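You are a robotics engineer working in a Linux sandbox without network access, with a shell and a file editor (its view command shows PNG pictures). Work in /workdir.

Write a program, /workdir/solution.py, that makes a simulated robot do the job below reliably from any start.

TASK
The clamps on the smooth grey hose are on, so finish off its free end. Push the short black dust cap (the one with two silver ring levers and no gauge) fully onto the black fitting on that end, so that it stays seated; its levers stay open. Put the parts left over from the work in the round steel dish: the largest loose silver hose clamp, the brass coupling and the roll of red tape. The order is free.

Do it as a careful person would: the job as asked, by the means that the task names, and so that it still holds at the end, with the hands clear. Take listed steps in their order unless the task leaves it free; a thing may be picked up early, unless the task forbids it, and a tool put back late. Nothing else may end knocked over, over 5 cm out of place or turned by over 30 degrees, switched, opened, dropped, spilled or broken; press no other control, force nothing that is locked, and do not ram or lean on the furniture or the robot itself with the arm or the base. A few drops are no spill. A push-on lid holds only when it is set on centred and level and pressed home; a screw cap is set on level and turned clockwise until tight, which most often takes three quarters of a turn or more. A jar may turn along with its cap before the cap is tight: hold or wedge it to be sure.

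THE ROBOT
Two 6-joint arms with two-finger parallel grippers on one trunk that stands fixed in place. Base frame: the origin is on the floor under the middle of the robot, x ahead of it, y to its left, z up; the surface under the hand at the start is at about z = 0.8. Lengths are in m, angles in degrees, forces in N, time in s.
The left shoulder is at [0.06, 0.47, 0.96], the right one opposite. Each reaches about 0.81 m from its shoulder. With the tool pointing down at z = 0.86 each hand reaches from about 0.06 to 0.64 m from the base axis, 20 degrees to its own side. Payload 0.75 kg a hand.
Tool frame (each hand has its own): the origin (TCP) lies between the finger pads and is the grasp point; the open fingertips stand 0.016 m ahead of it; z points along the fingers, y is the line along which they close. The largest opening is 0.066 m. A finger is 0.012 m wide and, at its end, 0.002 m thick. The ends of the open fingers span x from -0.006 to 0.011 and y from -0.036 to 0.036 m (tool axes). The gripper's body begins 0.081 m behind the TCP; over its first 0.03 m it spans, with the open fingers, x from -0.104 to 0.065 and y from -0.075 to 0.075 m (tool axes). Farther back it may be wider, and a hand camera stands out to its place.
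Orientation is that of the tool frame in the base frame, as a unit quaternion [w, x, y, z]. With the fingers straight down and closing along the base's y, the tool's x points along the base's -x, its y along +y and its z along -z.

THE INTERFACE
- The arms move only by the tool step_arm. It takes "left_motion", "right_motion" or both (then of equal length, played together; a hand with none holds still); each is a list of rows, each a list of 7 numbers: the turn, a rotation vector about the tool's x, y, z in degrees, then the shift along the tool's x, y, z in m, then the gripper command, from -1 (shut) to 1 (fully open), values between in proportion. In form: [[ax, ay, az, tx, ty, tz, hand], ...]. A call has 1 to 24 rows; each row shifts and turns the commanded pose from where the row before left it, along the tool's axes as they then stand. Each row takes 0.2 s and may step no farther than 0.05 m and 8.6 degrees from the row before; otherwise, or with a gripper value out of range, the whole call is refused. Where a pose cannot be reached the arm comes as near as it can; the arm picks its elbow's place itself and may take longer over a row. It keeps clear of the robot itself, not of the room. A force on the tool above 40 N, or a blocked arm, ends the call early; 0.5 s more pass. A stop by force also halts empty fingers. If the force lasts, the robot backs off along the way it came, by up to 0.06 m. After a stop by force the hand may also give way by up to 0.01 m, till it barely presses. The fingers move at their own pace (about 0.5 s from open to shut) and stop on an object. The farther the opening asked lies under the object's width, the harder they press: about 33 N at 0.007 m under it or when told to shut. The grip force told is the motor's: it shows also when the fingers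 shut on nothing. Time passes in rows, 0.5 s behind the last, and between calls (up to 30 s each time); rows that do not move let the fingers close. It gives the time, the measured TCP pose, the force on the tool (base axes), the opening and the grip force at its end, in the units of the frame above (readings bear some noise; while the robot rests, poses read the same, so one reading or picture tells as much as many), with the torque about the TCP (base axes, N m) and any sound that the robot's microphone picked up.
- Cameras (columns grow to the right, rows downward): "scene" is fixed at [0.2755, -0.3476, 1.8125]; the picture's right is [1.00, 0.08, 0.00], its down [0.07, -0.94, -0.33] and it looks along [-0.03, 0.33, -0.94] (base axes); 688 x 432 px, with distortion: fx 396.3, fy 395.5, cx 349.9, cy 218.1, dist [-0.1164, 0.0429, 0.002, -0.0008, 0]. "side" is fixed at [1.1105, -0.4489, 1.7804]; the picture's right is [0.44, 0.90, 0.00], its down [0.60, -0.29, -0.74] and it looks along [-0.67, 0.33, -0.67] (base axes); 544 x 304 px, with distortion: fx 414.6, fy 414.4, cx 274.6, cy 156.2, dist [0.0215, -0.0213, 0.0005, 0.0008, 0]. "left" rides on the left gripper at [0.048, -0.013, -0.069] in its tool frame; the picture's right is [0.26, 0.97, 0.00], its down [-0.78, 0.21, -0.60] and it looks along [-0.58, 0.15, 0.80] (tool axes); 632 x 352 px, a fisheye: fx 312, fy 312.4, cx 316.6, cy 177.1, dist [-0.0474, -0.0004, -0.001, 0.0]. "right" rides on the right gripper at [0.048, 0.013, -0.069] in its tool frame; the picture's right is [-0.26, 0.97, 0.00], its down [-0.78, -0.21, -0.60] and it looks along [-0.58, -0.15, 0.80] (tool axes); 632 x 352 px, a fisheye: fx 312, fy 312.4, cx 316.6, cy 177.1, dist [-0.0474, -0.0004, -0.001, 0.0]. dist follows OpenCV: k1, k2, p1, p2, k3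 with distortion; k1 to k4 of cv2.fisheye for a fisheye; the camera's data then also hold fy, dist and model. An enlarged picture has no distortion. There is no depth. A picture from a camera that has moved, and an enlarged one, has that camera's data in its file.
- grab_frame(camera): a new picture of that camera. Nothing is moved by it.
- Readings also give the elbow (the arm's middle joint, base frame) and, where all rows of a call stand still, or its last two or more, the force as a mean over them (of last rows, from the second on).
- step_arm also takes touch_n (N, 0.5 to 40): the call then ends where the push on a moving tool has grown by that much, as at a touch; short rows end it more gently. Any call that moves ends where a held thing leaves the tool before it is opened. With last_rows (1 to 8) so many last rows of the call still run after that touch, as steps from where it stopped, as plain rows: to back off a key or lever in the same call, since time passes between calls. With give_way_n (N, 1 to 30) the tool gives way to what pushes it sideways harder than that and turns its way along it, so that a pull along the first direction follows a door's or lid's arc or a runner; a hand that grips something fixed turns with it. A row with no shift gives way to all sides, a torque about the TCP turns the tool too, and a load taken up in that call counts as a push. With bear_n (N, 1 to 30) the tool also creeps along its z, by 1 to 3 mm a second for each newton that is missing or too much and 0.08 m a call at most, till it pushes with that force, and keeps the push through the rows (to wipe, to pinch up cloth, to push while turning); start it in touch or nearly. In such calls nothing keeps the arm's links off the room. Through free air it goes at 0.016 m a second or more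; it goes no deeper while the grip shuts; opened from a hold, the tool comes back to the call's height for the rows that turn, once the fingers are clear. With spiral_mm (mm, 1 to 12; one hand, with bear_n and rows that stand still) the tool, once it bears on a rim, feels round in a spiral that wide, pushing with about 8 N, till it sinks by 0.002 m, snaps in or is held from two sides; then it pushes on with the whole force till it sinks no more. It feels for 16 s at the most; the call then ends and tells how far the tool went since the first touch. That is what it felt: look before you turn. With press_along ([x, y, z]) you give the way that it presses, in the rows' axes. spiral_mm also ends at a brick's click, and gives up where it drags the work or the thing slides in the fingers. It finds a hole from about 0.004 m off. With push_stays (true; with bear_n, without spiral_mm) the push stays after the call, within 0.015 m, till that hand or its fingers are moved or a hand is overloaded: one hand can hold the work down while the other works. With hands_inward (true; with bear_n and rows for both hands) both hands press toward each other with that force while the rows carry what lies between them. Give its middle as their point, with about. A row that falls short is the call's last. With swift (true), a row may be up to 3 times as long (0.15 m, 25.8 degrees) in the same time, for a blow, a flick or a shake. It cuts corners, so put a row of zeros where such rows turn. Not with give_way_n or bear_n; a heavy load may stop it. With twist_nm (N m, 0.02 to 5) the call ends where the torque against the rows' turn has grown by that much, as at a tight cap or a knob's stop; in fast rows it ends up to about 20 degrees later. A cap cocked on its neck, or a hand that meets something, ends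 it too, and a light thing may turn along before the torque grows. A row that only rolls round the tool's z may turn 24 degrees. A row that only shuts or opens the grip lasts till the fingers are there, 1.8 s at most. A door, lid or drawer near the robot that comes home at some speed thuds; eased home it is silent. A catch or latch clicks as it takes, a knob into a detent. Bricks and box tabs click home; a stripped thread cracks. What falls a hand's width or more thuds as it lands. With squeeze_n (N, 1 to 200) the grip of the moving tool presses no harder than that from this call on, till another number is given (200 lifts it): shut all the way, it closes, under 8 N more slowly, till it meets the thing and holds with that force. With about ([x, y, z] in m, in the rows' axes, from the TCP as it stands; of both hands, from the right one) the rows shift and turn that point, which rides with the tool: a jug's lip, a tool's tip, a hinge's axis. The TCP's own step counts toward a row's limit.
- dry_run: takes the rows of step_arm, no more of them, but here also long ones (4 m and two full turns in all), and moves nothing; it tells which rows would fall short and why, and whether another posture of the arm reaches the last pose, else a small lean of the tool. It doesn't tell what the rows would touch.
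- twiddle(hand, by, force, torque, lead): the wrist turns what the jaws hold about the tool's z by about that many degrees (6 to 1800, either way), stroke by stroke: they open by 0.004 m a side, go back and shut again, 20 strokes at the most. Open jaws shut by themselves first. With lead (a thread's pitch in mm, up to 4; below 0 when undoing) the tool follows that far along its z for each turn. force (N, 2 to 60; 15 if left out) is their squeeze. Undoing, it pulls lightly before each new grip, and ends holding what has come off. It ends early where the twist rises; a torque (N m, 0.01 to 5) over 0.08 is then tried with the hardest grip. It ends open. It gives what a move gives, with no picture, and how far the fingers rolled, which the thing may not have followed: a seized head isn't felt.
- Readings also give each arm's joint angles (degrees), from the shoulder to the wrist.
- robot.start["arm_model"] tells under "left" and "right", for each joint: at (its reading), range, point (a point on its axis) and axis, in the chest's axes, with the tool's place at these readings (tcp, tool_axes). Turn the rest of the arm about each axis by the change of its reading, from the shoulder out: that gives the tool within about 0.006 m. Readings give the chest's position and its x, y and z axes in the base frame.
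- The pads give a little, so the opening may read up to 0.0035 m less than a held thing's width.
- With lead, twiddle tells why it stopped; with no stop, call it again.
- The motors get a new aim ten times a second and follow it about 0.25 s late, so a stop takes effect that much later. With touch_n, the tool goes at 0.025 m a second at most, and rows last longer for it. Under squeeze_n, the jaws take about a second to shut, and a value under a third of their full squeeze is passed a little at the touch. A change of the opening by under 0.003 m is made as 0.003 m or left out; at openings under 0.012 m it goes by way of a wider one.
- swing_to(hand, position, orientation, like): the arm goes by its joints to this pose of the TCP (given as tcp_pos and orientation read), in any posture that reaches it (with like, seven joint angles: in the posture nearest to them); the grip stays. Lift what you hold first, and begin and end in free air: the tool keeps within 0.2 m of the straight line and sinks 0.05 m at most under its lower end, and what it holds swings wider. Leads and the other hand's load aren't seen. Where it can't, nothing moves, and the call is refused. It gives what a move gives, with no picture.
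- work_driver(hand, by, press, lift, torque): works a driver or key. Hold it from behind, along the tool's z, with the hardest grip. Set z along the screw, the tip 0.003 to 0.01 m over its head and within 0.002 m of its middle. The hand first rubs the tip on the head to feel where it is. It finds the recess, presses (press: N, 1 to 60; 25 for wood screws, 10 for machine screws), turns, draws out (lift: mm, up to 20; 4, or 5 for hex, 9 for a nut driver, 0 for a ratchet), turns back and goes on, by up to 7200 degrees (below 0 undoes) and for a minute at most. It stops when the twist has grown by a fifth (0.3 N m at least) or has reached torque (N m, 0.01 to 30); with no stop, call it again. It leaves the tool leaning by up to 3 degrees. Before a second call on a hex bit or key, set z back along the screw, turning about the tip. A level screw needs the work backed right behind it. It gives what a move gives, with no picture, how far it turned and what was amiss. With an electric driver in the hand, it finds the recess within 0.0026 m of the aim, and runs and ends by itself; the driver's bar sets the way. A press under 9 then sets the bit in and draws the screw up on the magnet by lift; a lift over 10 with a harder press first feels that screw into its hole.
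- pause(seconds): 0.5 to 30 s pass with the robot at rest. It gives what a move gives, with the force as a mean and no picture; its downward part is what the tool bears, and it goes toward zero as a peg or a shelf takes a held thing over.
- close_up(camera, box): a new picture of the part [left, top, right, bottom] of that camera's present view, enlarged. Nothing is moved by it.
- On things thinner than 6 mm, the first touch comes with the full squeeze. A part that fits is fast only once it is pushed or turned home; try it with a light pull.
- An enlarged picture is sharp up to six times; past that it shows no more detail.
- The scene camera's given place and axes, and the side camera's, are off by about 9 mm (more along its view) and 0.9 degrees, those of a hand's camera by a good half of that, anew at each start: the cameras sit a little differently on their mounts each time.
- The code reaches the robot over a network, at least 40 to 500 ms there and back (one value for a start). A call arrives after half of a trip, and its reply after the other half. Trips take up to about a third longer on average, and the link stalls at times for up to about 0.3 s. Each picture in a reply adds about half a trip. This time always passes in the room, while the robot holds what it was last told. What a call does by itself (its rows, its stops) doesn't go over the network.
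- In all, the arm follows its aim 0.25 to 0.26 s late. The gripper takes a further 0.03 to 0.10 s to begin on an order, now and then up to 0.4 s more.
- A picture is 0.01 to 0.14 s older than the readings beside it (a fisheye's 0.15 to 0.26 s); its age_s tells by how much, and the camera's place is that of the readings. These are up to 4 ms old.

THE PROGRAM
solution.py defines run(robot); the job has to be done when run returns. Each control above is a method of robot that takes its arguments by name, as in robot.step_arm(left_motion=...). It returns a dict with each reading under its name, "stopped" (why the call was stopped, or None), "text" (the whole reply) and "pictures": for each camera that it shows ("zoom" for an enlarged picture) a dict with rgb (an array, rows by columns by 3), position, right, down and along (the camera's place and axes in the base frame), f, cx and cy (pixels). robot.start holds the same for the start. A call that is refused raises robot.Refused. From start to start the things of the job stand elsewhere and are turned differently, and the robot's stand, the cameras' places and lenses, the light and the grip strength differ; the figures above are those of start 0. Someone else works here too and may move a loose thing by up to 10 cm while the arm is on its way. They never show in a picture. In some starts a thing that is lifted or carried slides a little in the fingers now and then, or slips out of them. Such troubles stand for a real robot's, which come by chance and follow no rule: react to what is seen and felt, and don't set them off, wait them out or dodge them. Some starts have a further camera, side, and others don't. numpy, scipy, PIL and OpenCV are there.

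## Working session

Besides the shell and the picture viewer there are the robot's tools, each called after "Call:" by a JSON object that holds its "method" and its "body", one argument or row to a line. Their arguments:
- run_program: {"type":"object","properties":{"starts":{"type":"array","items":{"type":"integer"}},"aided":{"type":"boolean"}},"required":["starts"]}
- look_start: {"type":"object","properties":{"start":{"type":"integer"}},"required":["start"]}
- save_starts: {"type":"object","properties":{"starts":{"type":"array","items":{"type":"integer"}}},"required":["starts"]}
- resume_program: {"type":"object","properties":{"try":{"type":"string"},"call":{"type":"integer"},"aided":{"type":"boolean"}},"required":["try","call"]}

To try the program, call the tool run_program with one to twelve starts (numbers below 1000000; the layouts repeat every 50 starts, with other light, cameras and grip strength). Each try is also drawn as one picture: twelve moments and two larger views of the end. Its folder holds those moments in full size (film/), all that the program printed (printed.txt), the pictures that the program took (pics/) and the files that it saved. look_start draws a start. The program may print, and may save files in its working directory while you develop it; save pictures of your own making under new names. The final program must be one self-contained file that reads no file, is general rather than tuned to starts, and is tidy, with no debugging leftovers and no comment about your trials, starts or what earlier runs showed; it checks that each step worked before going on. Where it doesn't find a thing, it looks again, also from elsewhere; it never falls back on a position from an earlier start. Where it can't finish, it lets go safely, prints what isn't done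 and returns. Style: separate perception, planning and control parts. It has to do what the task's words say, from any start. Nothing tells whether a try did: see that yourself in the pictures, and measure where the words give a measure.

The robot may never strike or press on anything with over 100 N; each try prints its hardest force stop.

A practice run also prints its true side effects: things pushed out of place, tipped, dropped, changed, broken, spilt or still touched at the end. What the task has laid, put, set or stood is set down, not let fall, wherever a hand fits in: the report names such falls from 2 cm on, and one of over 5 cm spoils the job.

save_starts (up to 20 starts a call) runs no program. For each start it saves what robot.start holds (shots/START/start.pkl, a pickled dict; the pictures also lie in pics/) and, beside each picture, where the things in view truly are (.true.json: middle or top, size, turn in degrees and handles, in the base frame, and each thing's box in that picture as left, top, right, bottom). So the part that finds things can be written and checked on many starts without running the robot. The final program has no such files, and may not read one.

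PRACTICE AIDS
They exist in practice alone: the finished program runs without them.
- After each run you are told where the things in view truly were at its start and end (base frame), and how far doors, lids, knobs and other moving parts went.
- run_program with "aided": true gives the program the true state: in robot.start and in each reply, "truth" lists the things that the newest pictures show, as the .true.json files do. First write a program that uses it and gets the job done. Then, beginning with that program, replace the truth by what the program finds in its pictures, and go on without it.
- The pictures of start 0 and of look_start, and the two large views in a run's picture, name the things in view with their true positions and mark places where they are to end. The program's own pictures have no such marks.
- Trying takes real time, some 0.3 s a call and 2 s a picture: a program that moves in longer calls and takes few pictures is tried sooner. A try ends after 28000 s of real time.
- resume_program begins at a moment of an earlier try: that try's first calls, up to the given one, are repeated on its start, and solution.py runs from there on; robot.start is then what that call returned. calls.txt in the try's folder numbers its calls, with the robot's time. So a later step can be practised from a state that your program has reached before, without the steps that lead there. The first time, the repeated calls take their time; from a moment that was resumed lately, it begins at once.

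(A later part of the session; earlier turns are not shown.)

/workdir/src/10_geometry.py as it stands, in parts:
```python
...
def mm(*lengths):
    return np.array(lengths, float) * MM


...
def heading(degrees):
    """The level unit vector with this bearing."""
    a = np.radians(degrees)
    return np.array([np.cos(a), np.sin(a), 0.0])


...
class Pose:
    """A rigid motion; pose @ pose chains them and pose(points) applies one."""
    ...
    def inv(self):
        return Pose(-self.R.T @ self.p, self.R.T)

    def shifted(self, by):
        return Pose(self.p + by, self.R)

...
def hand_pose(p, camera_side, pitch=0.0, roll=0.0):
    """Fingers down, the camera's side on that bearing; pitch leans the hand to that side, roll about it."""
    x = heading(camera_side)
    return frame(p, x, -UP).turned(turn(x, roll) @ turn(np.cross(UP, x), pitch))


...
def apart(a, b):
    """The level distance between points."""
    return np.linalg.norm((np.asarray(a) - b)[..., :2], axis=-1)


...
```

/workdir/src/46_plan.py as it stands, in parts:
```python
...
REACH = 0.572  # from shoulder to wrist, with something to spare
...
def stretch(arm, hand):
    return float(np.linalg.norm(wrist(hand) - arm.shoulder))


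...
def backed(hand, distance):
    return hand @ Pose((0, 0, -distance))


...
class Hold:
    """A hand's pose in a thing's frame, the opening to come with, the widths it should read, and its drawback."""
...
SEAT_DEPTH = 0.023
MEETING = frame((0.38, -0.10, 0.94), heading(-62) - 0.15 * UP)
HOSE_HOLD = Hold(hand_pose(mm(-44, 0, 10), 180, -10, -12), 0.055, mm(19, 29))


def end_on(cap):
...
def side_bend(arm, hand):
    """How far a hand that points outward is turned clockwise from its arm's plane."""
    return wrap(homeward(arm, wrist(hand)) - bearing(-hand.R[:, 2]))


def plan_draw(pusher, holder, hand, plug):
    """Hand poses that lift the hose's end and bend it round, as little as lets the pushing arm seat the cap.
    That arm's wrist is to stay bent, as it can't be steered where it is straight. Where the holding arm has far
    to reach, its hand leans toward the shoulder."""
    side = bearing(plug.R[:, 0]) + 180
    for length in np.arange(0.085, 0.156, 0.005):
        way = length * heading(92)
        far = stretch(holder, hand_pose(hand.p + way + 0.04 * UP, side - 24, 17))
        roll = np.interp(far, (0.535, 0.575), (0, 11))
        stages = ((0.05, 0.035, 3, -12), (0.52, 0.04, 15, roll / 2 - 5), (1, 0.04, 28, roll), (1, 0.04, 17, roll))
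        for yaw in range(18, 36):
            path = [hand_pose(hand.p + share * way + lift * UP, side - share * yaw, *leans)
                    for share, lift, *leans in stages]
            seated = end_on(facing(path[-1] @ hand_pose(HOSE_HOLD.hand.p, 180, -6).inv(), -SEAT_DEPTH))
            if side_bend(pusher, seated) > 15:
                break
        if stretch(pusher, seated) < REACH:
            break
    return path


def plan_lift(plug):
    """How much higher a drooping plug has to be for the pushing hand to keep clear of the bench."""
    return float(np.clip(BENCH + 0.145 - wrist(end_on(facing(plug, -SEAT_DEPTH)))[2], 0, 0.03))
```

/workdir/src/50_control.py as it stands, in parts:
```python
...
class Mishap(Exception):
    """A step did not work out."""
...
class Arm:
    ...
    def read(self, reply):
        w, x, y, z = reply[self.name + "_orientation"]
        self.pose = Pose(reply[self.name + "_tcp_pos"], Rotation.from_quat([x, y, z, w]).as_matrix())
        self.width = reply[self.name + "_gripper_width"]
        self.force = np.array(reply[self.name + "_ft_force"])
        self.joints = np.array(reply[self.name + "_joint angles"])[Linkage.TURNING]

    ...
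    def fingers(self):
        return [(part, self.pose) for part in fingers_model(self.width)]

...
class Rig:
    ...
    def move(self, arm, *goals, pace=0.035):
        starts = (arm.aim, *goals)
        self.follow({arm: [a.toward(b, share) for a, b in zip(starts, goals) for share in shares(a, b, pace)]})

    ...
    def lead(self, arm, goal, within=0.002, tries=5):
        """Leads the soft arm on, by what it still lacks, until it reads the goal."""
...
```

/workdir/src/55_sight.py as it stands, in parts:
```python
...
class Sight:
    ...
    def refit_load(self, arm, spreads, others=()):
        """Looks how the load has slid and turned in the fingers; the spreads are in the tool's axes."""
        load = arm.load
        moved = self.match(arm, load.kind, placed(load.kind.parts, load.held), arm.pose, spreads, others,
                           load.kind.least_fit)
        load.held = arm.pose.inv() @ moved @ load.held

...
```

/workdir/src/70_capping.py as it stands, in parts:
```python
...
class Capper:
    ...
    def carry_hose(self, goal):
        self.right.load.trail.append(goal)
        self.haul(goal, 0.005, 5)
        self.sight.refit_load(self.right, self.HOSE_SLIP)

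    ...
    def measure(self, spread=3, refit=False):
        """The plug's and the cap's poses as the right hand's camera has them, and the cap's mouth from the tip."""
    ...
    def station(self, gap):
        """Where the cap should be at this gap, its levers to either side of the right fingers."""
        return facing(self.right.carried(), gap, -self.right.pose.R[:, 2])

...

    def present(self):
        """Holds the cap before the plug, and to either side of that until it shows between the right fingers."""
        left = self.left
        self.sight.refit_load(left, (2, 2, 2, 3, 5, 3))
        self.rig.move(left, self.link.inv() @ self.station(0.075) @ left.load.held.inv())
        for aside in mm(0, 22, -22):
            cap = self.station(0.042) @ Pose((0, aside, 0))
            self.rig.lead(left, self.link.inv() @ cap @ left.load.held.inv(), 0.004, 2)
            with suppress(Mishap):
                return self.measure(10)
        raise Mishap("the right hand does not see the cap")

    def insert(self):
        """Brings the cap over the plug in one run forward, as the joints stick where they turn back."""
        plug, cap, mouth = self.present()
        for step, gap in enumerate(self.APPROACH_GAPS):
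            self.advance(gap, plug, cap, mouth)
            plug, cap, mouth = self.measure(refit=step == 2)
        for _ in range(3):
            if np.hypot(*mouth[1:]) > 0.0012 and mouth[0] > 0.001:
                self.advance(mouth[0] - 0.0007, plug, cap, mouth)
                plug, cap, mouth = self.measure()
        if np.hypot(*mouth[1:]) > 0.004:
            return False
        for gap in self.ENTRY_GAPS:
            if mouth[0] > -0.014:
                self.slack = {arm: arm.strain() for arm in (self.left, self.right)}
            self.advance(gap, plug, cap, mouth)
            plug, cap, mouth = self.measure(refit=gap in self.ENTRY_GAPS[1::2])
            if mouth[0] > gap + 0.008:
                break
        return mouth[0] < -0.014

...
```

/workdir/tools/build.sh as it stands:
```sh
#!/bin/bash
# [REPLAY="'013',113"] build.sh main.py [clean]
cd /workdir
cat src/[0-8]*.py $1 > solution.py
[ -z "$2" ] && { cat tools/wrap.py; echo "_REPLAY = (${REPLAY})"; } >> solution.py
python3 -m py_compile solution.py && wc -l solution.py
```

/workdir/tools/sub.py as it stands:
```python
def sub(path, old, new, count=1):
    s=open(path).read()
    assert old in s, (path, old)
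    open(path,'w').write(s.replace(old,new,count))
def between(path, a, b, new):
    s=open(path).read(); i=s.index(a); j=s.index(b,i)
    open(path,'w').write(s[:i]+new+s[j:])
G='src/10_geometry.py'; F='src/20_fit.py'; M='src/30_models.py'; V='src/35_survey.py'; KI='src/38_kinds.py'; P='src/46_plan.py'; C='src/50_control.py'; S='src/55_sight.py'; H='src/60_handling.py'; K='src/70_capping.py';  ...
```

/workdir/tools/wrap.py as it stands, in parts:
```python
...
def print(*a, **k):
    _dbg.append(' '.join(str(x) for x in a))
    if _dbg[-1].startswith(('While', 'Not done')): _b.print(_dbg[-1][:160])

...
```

View /workdir/v/a.png

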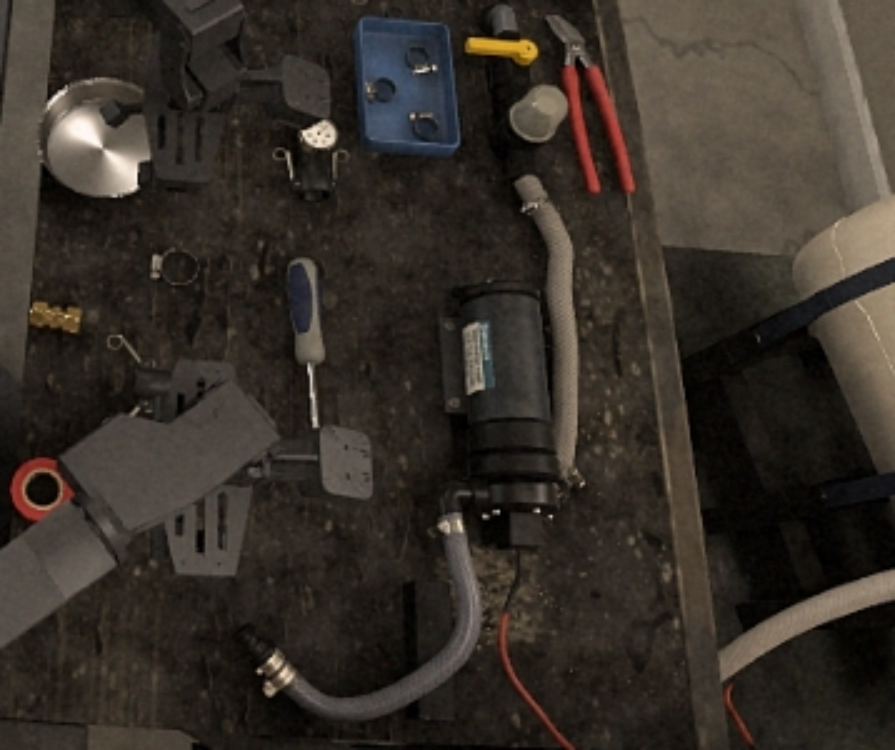

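```bash
cd /workdir; mkdir -p exp/src035; cp src/*.py exp/src035/; python3 - <<'EOF'
exec(open('tools/sub.py').read())
sub(P,'''HOSE_HOLD = Hold(hand_pose(mm(-44, 0, 10), 180, -10, -12), 0.055, mm(19, 29))
''','''HOSE_HOLD = Hold(hand_pose(mm(-44, 0, 10), 180, -10, -12), 0.055, mm(19, 29))
DRAW_WAY, LONGEST_DRAW = heading(92), 0.175
''')
sub(P,"way = length * heading(92)","way = length * DRAW_WAY")
sub(P,'''def plan_lift(plug):''','''def plan_nearer(pusher, seated, drawn):
    """How much farther the hose's end has to be drawn where this pose lies well beyond the pushing arm's reach."""
    lack = stretch(pusher, seated) - REACH
    return min(1.25 * lack, 0.045, LONGEST_DRAW - drawn) if lack > 0.016 else 0.0


def plan_lift(plug):''')
between(K,'''    def present(self):''','''        for step, gap in enumerate(self.APPROACH_GAPS):''','''    def left_hand_for(self, cap):
        """The left hand's pose that puts the cap where the right arm has this one."""
        return self.link.inv() @ cap @ self.left.load.held.inv()

    def present(self):
        """Holds the cap before the plug, and to either side of that until it shows between the right fingers."""
        self.sight.refit_load(self.left, (2, 2, 2, 3, 5, 3))
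        self.rig.move(self.left, self.left_hand_for(self.station(0.075)))
        for aside in mm(0, 22, -22):
            self.rig.lead(self.left, self.left_hand_for(self.station(0.042) @ Pose((0, aside, 0))), 0.004, 2)
            with suppress(Mishap):
                return self.measure(10)
        raise Mishap("the right hand does not see the cap")

    def meet(self):
        """Presents the cap; where that shows the plug to be too far for the left arm, the plug comes nearer."""
        seen, trail = self.present(), self.right.load.trail
        farther = plan_nearer(self.left, self.left_hand_for(self.station(-SEAT_DEPTH)), apart(trail[0].p, trail[-1].p))
        if farther < 0.008:
            return seen
        self.rig.move(self.left, backed(self.left.aim, 0.04).shifted(farther * DRAW_WAY))
        self.carry_hose(trail[-1].shifted(farther * DRAW_WAY))
        return self.present()

    def insert(self):
        """Brings the cap over the plug in one run forward, as the joints stick where they turn back."""
        plug, cap, mouth = self.meet()
''')
EOF
sed -n 95,140p src/70_capping.py; cat tools/wrap.py | head -120; awk 'length>120' src/*.py
```

```text
    def station(self, gap):
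        """Where the cap should be at this gap, its levers to either side of the right fingers."""
        return facing(self.right.carried(), gap, -self.right.pose.R[:, 2])

    def advance(self, gap, plug, cap, mouth):
        """Moves the cap on to this gap, steering it onto the plug's axis while it is still off the plug."""
        steering = 0.9 * (mouth[0] > -0.003)
        shift = plug.R @ ((gap, 0, 0) - mouth * (1, steering, steering))
        goal, back = self.left.aim, self.link.R.T
        if gap >= 0.015:
            goal = goal.turned(back @ self.station(gap).R @ cap.R.T @ back.T, self.left.carried().p)
        self.rig.follow({self.left: eased(self.left.aim, goal.shifted(back @ shift))})

    def left_hand_for(self, cap):
        """The left hand's pose that puts the cap where the right arm has this one."""
        return self.link.inv() @ cap @ self.left.load.held.inv()

    def present(self):
        """Holds the cap before the plug, and to either side of that until it shows between the right fingers."""
        self.sight.refit_load(self.left, (2, 2, 2, 3, 5, 3))
        self.rig.move(self.left, self.left_hand_for(self.station(0.075)))
        for aside in mm(0, 22, -22):
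            self.rig.lead(self.left, self.left_hand_for(self.station(0.042) @ Pose((0, aside, 0))), 0.004, 2)
            with suppress(Mishap):
                return self.measure(10)
        raise Mishap("the right hand does not see the cap")

    def meet(self):
        """Presents the cap; where that shows the plug to be too far for the left arm, the plug comes nearer."""
        seen, trail = self.present(), self.right.load.trail
        farther = plan_nearer(self.left, self.left_hand_for(self.station(-SEAT_DEPTH)), apart(trail[0].p, trail[-1].p))
        if farther < 0.008:
            return seen
        self.rig.move(self.left, backed(self.left.aim, 0.04).shifted(farther * DRAW_WAY))
        self.carry_hose(trail[-1].shifted(farther * DRAW_WAY))
        return self.present()

    def insert(self):
        """Brings the cap over the plug in one run forward, as the joints stick where they turn back."""
        plug, cap, mouth = self.meet()
        for step, gap in enumerate(self.APPROACH_GAPS):
            self.advance(gap, plug, cap, mouth)
            plug, cap, mouth = self.measure(refit=step == 2)
        for _ in range(3):
            if np.hypot(*mouth[1:]) > 0.0012 and mouth[0] > 0.001:


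import pickle as _pickle
import builtins as _b
_dbg = []
def print(*a, **k):
    _dbg.append(' '.join(str(x) for x in a))
    if _dbg[-1].startswith(('While', 'Not done')): _b.print(_dbg[-1][:160])

class _Rec:
    def __init__(s, robot):
        s._r = robot; s.start = robot.start; s.Refused = robot.Refused; s.n = 0; s.old = []
        if _REPLAY:
            s.old = _load(*_REPLAY); s.start = s.old[0][2]
        s.log = [('start', {}, _slim(s.start))]
    def __getattr__(s, name):
        def f(**k):
            if len(s.log) < len(s.old):
                n0, k0, r = s.old[len(s.log)]
                assert n0 == name and (name != 'step_arm' or all(np.allclose(k0[m], k[m], atol=1e-6) for m in k if 'motion' in m)), ('replay differs', len(s.log), n0, name)
            else:
                r = getattr(s._r, name)(**k)
            s.log.append((name, k, _slim(r)))
            if r.get('stopped') or 'out of reach' in r['text'] or 'sound' in r['text'] or 'heard' in r['text']:
                print('   [%d] %s' % (len(s.log) - 1, name), (r.get('stopped') or '')[:90], [l[:150] for l in r['text'].split('\n') if not l.startswith(('left_', 'right_', 'chest', 'clock', 'left joints', 'right joints', 'stop'))])
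            return r
        return f
def _slim(r):
    r = dict(r)
    r['pictures'] = {c: {k: v for k, v in p.items() if k != 'rgb'} for c, p in r.get('pictures', {}).items()}
    return r
_run = run
def run(robot):
    np.set_printoptions(precision=4, suppress=True, linewidth=170)
    rec = _Rec(robot)
    try:
        _run(rec)
    except Exception:
        import traceback; _dbg.append(traceback.format_exc()); _b.print(traceback.format_exc()[-600:])
    finally:
        open('dbg.txt', 'w').write('\n'.join(_dbg) + '\n')
        _pickle.dump(rec.log, open('log.pkl', 'wb'))
_shots = [0]
def note(view, items, guess=None, pose=None, score=0, tag=''):
    im = (255 * (view.rgb[..., ::-1] / 255.) ** 0.6).astype(np.uint8).copy()
    for j, (parts, where, others) in enumerate(items):
        o = Outline(parts, where, view, others)
        for p in view.project(where(o.points))[::2]:
            cv2.circle(im, (int(round(p[0])), int(round(p[1]))), 1, [(0, 255, 0), (255, 100, 255), (255, 255, 0)][j % 3], -1)
    _shots[0] += 1
    cv2.putText(im, '%d %s %.2f' % (_shots[0], tag, score), (4, 22), 0, 0.7, (0, 255, 255), 2)
    cv2.imwrite('fit%03d.jpg' % _shots[0], im)
    if guess is not None:
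        d = (guess.inv() @ pose).vector()
        print('  fit%d %s score %.2f moved' % (_shots[0], tag, score), np.round(d[:3] * 1000, 1), np.round(np.degrees(d[3:]), 1), 'at', np.round(pose.p, 3), 'yaw %.1f pitch %.1f' % (bearing(pose.R[:, 0]), np.degrees(np.arcsin(pose.R[2, 0]))))

def _load(run, count):
    import glob, os
    run = glob.glob('/workdir/runs/%s*' % run)[0]
    L = _pickle.load(open(run + '/log.pkl', 'rb'))
    fs = sorted(f for f in glob.glob(run + '/pics/*.png') if not os.path.basename(f).startswith('000_'))
    calls = [r for n, k, r in L[1:] if r['pictures']]
    rgb = lambda f: cv2.imread(f)[..., ::-1].copy()
    for c, p in L[0][2]['pictures'].items(): p['rgb'] = rgb(run + '/pics/000_%s.png' % c)
    keep = {id(r) for n, k, r in L[:count + 1]}
    for f, r in zip(fs[len(fs) - len(calls):], calls):
        if id(r) in keep:
            for p in r['pictures'].values(): p['rgb'] = rgb(f)
    return L[:count + 1]


def _f(x):
    if isinstance(x, Pose): return '(%s y%.0f p%.0f)' % (' '.join('%.3f' % v for v in x.p), bearing(x.R[:, 0]), np.degrees(np.arcsin(np.clip(x.R[2, 0], -1, 1))))
    if isinstance(x, Arm): return x.name[0].upper()
    if isinstance(x, Kind): return x.name.split()[-1]
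    if isinstance(x, (list, tuple)): return '[' + ' '.join(_f(v) for v in x) + ']'
    if isinstance(x, float): return '%.3f' % x
    if isinstance(x, np.ndarray): return str(np.round(x * 1000, 1))
    return str(x)[:12] if isinstance(x, (int, str, bool, np.bool_)) or x is None else type(x).__name__
def _st(a): return '%s p%s off%s w%.1f q%s s%.3f' % (a.name[0].upper(), np.round(a.pose.p, 3), np.round((a.aim.p - a.pose.p) * 1000), a.width * 1000, np.round(a.joints), stretch(a, a.pose))
def _hook(cls, name, after=None, before=True):
    old = getattr(cls, name)
    def new(self, *a, **k):
        rig = getattr(self, 'rig', self); n = len(rig.robot.log) - 1
        if before: print('[%d] %s %s' % (n, name, ' '.join(_f(x) for x in a)))
        try: r = old(self, *a, **k)
        except Mishap as e:
            if not getattr(e, 'told', 0): e.told = 1; print('   MISHAP in', name, str(e)[:150])
            raise
        if after: print('     [%d] %s: %s' % (len(rig.robot.log) - 1, name, after(self, r, *a, **k)))
        return r
    setattr(cls, name, new)
def _watch(cls):
    old = cls.solve
    def solve(self, *a, **k):
        pose, score = old(self, *a, **k)
        note(self.view if cls is BrassFitter else self.image.view, [(self.parts, pose, self.others)], self.guess, pose, score); return pose, score
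    cls.solve = solve
_watch(EdgeFitter); _watch(BrassFitter)
_find = TopView.find
_scores = []
def _find2(self, pattern, allowed):
    pose, score = _find(self, pattern, allowed); _scores.append('%s %.2f' % ([k.name.split()[-1] for k in KINDS if k.looks is pattern][0], score)); return pose, score
TopView.find = _find2
def _sc():
    best = {}
    for s in _scores: n, v = s.split(); best[n] = max(best.get(n, -9), float(v))
    _scores.clear(); return str(best).replace("'", '')
if 'Sight' in globals():
    _hook(Sight, 'search', lambda s, r, *a: _sc() + ' ' + ' '.join(_f(k) + _f(p) for k, p in s.places.items()), False)
    _hook(Sight, 'spot', lambda s, r, arm, kind: _sc() + _f(s.places[kind]), False)
    for _n in ('look_round', 'inspect', 'stow', 'put_back'): _hook(Handler, _n)
    _hook(Handler, 'close_on', lambda s, r, arm, kind, hold: _st(arm) + ' lean %.0f twist %.0f err %s' % (lean(arm.pose), twist(arm, arm.pose), _f((arm.load.held @ hold.hand).p)) + ' fz%.0f' % arm.force[2], False)
    _hook(Handler, 'put_in_dish', lambda s, r, arm: ' '.join(_f(k) + _f(p) for k, p in s.contents.items()), False)
    _hook(Handler, 'let_go', lambda s, r, arm, w: _st(arm), False)
    _hook(Handler, 'lower', lambda s, r, arm, goal: str(r) + _f(goal) + _f(arm.pose.p - goal.p), False)
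    _hook(Handler, 'look_in_dish', lambda s, r, kinds: ' '.join(_f(k) + _f(p) for k, p in s.contents.items()), False)
    for _n in ('hand_over', 'insert', 'rock', 'part_hands', 'lay_hose_back', 'put_cap_down'): _hook(Capper, _n)
    _hook(Capper, 'draw_hose', lambda s, r: _st(s.right) + _f(s.right.carried()) + ' held' + _f(s.right.load.held.p))
    _hook(Capper, 'measure', lambda s, r, *a, **k: 'mouth %s axis %s %s' % (_f(r[2]), np.round(np.degrees((r[0].inv() @ r[1]).R[1:, 0]), 1), _st(s.left)), False)
```

```bash
cd /workdir; cat >> tools/wrap.py <<'EOF'
_pn = plan_nearer
def plan_nearer(pusher, seated, drawn):
    r = _pn(pusher, seated, drawn)
    print('   NEARER stretch %.3f bend %.0f drawn %.3f -> %.3f' % (stretch(pusher, seated), side_bend(pusher, seated), drawn, r)); return r
EOF
tail -12 tools/wrap.py | cut -c1-160; tools/build.sh src/90_main.py; cat tools/sum.py
```

```text
    _hook(Handler, 'put_in_dish', lambda s, r, arm: ' '.join(_f(k) + _f(p) for k, p in s.contents.items()), False)
    _hook(Handler, 'let_go', lambda s, r, arm, w: _st(arm), False)
    _hook(Handler, 'lower', lambda s, r, arm, goal: str(r) + _f(goal) + _f(arm.pose.p - goal.p), False)
    _hook(Handler, 'look_in_dish', lambda s, r, kinds: ' '.join(_f(k) + _f(p) for k, p in s.contents.items()), False)
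    for _n in ('hand_over', 'insert', 'rock', 'part_hands', 'lay_hose_back', 'put_cap_down'): _hook(Capper, _n)
    _hook(Capper, 'draw_hose', lambda s, r: _st(s.right) + _f(s.right.carried()) + ' held' + _f(s.right.load.held.p))
    _hook(Capper, 'measure', lambda s, r, *a, **k: 'mouth %s axis %s %s' % (_f(r[2]), np.round(np.degrees((r[0].inv() @ r[1]).R[1:, 0]), 1), _st(s.left)), False
    _hook(Capper, 'bear', lambda s, r, f, g=0: 'g%s ' % np.round(g, 1) + 'f=%d/%d L%s R%s %s' % (*f.values(), *(np.round([l for l in s.rig.robot.log if 'clock' 
_pn = plan_nearer
def plan_nearer(pusher, seated, drawn):
    r = _pn(pusher, seated, drawn)
    print('   NEARER stretch %.3f bend %.0f drawn %.3f -> %.3f' % (stretch(pusher, seated), side_bend(pusher, seated), drawn, r)); return r
2089 solution.py
import sys,glob,re
for run in sorted(glob.glob('/workdir/runs/%s*'%sys.argv[1])):
    L=open(run+'/dbg.txt').read().split('\n'); print('==',run.split('/')[-1])
    print('  fits',' '.join('%s'%l.split()[2][1:] for l in L if l.startswith('  fit')))
    print('  ',' | '.join(re.sub(r'.*close_on: (.).* (w[\d.]+) .*lean (\d+).*',r'\1 \2 l\3',l) for l in L if 'close_on:' in l))
    m=[re.search(r'mouth \[(.*?)\]',l).group(1).split() for l in L if 'measure:' in l]; print('   mouth',' '.join('%.0f(%.1f)'%(float(a),(float(b)**2+float(c)**2)**.5) for a,b,c in m))
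    print('   bear',' '.join(re.search(r'f=([\d/]+)',l).group(1) for l in L if 'bear:' in l))
    d=[l for l in L if 'look_in_dish' in l]; print('  ',d[-1].strip()[:200] if d else '')
    for l in L:
        if 'MISHAP' in l or 'step_arm' in l and l.startswith('   [') or 'lower: False' in l or 'Error' in l or l.startswith('Not done'): print(l[:190])
```

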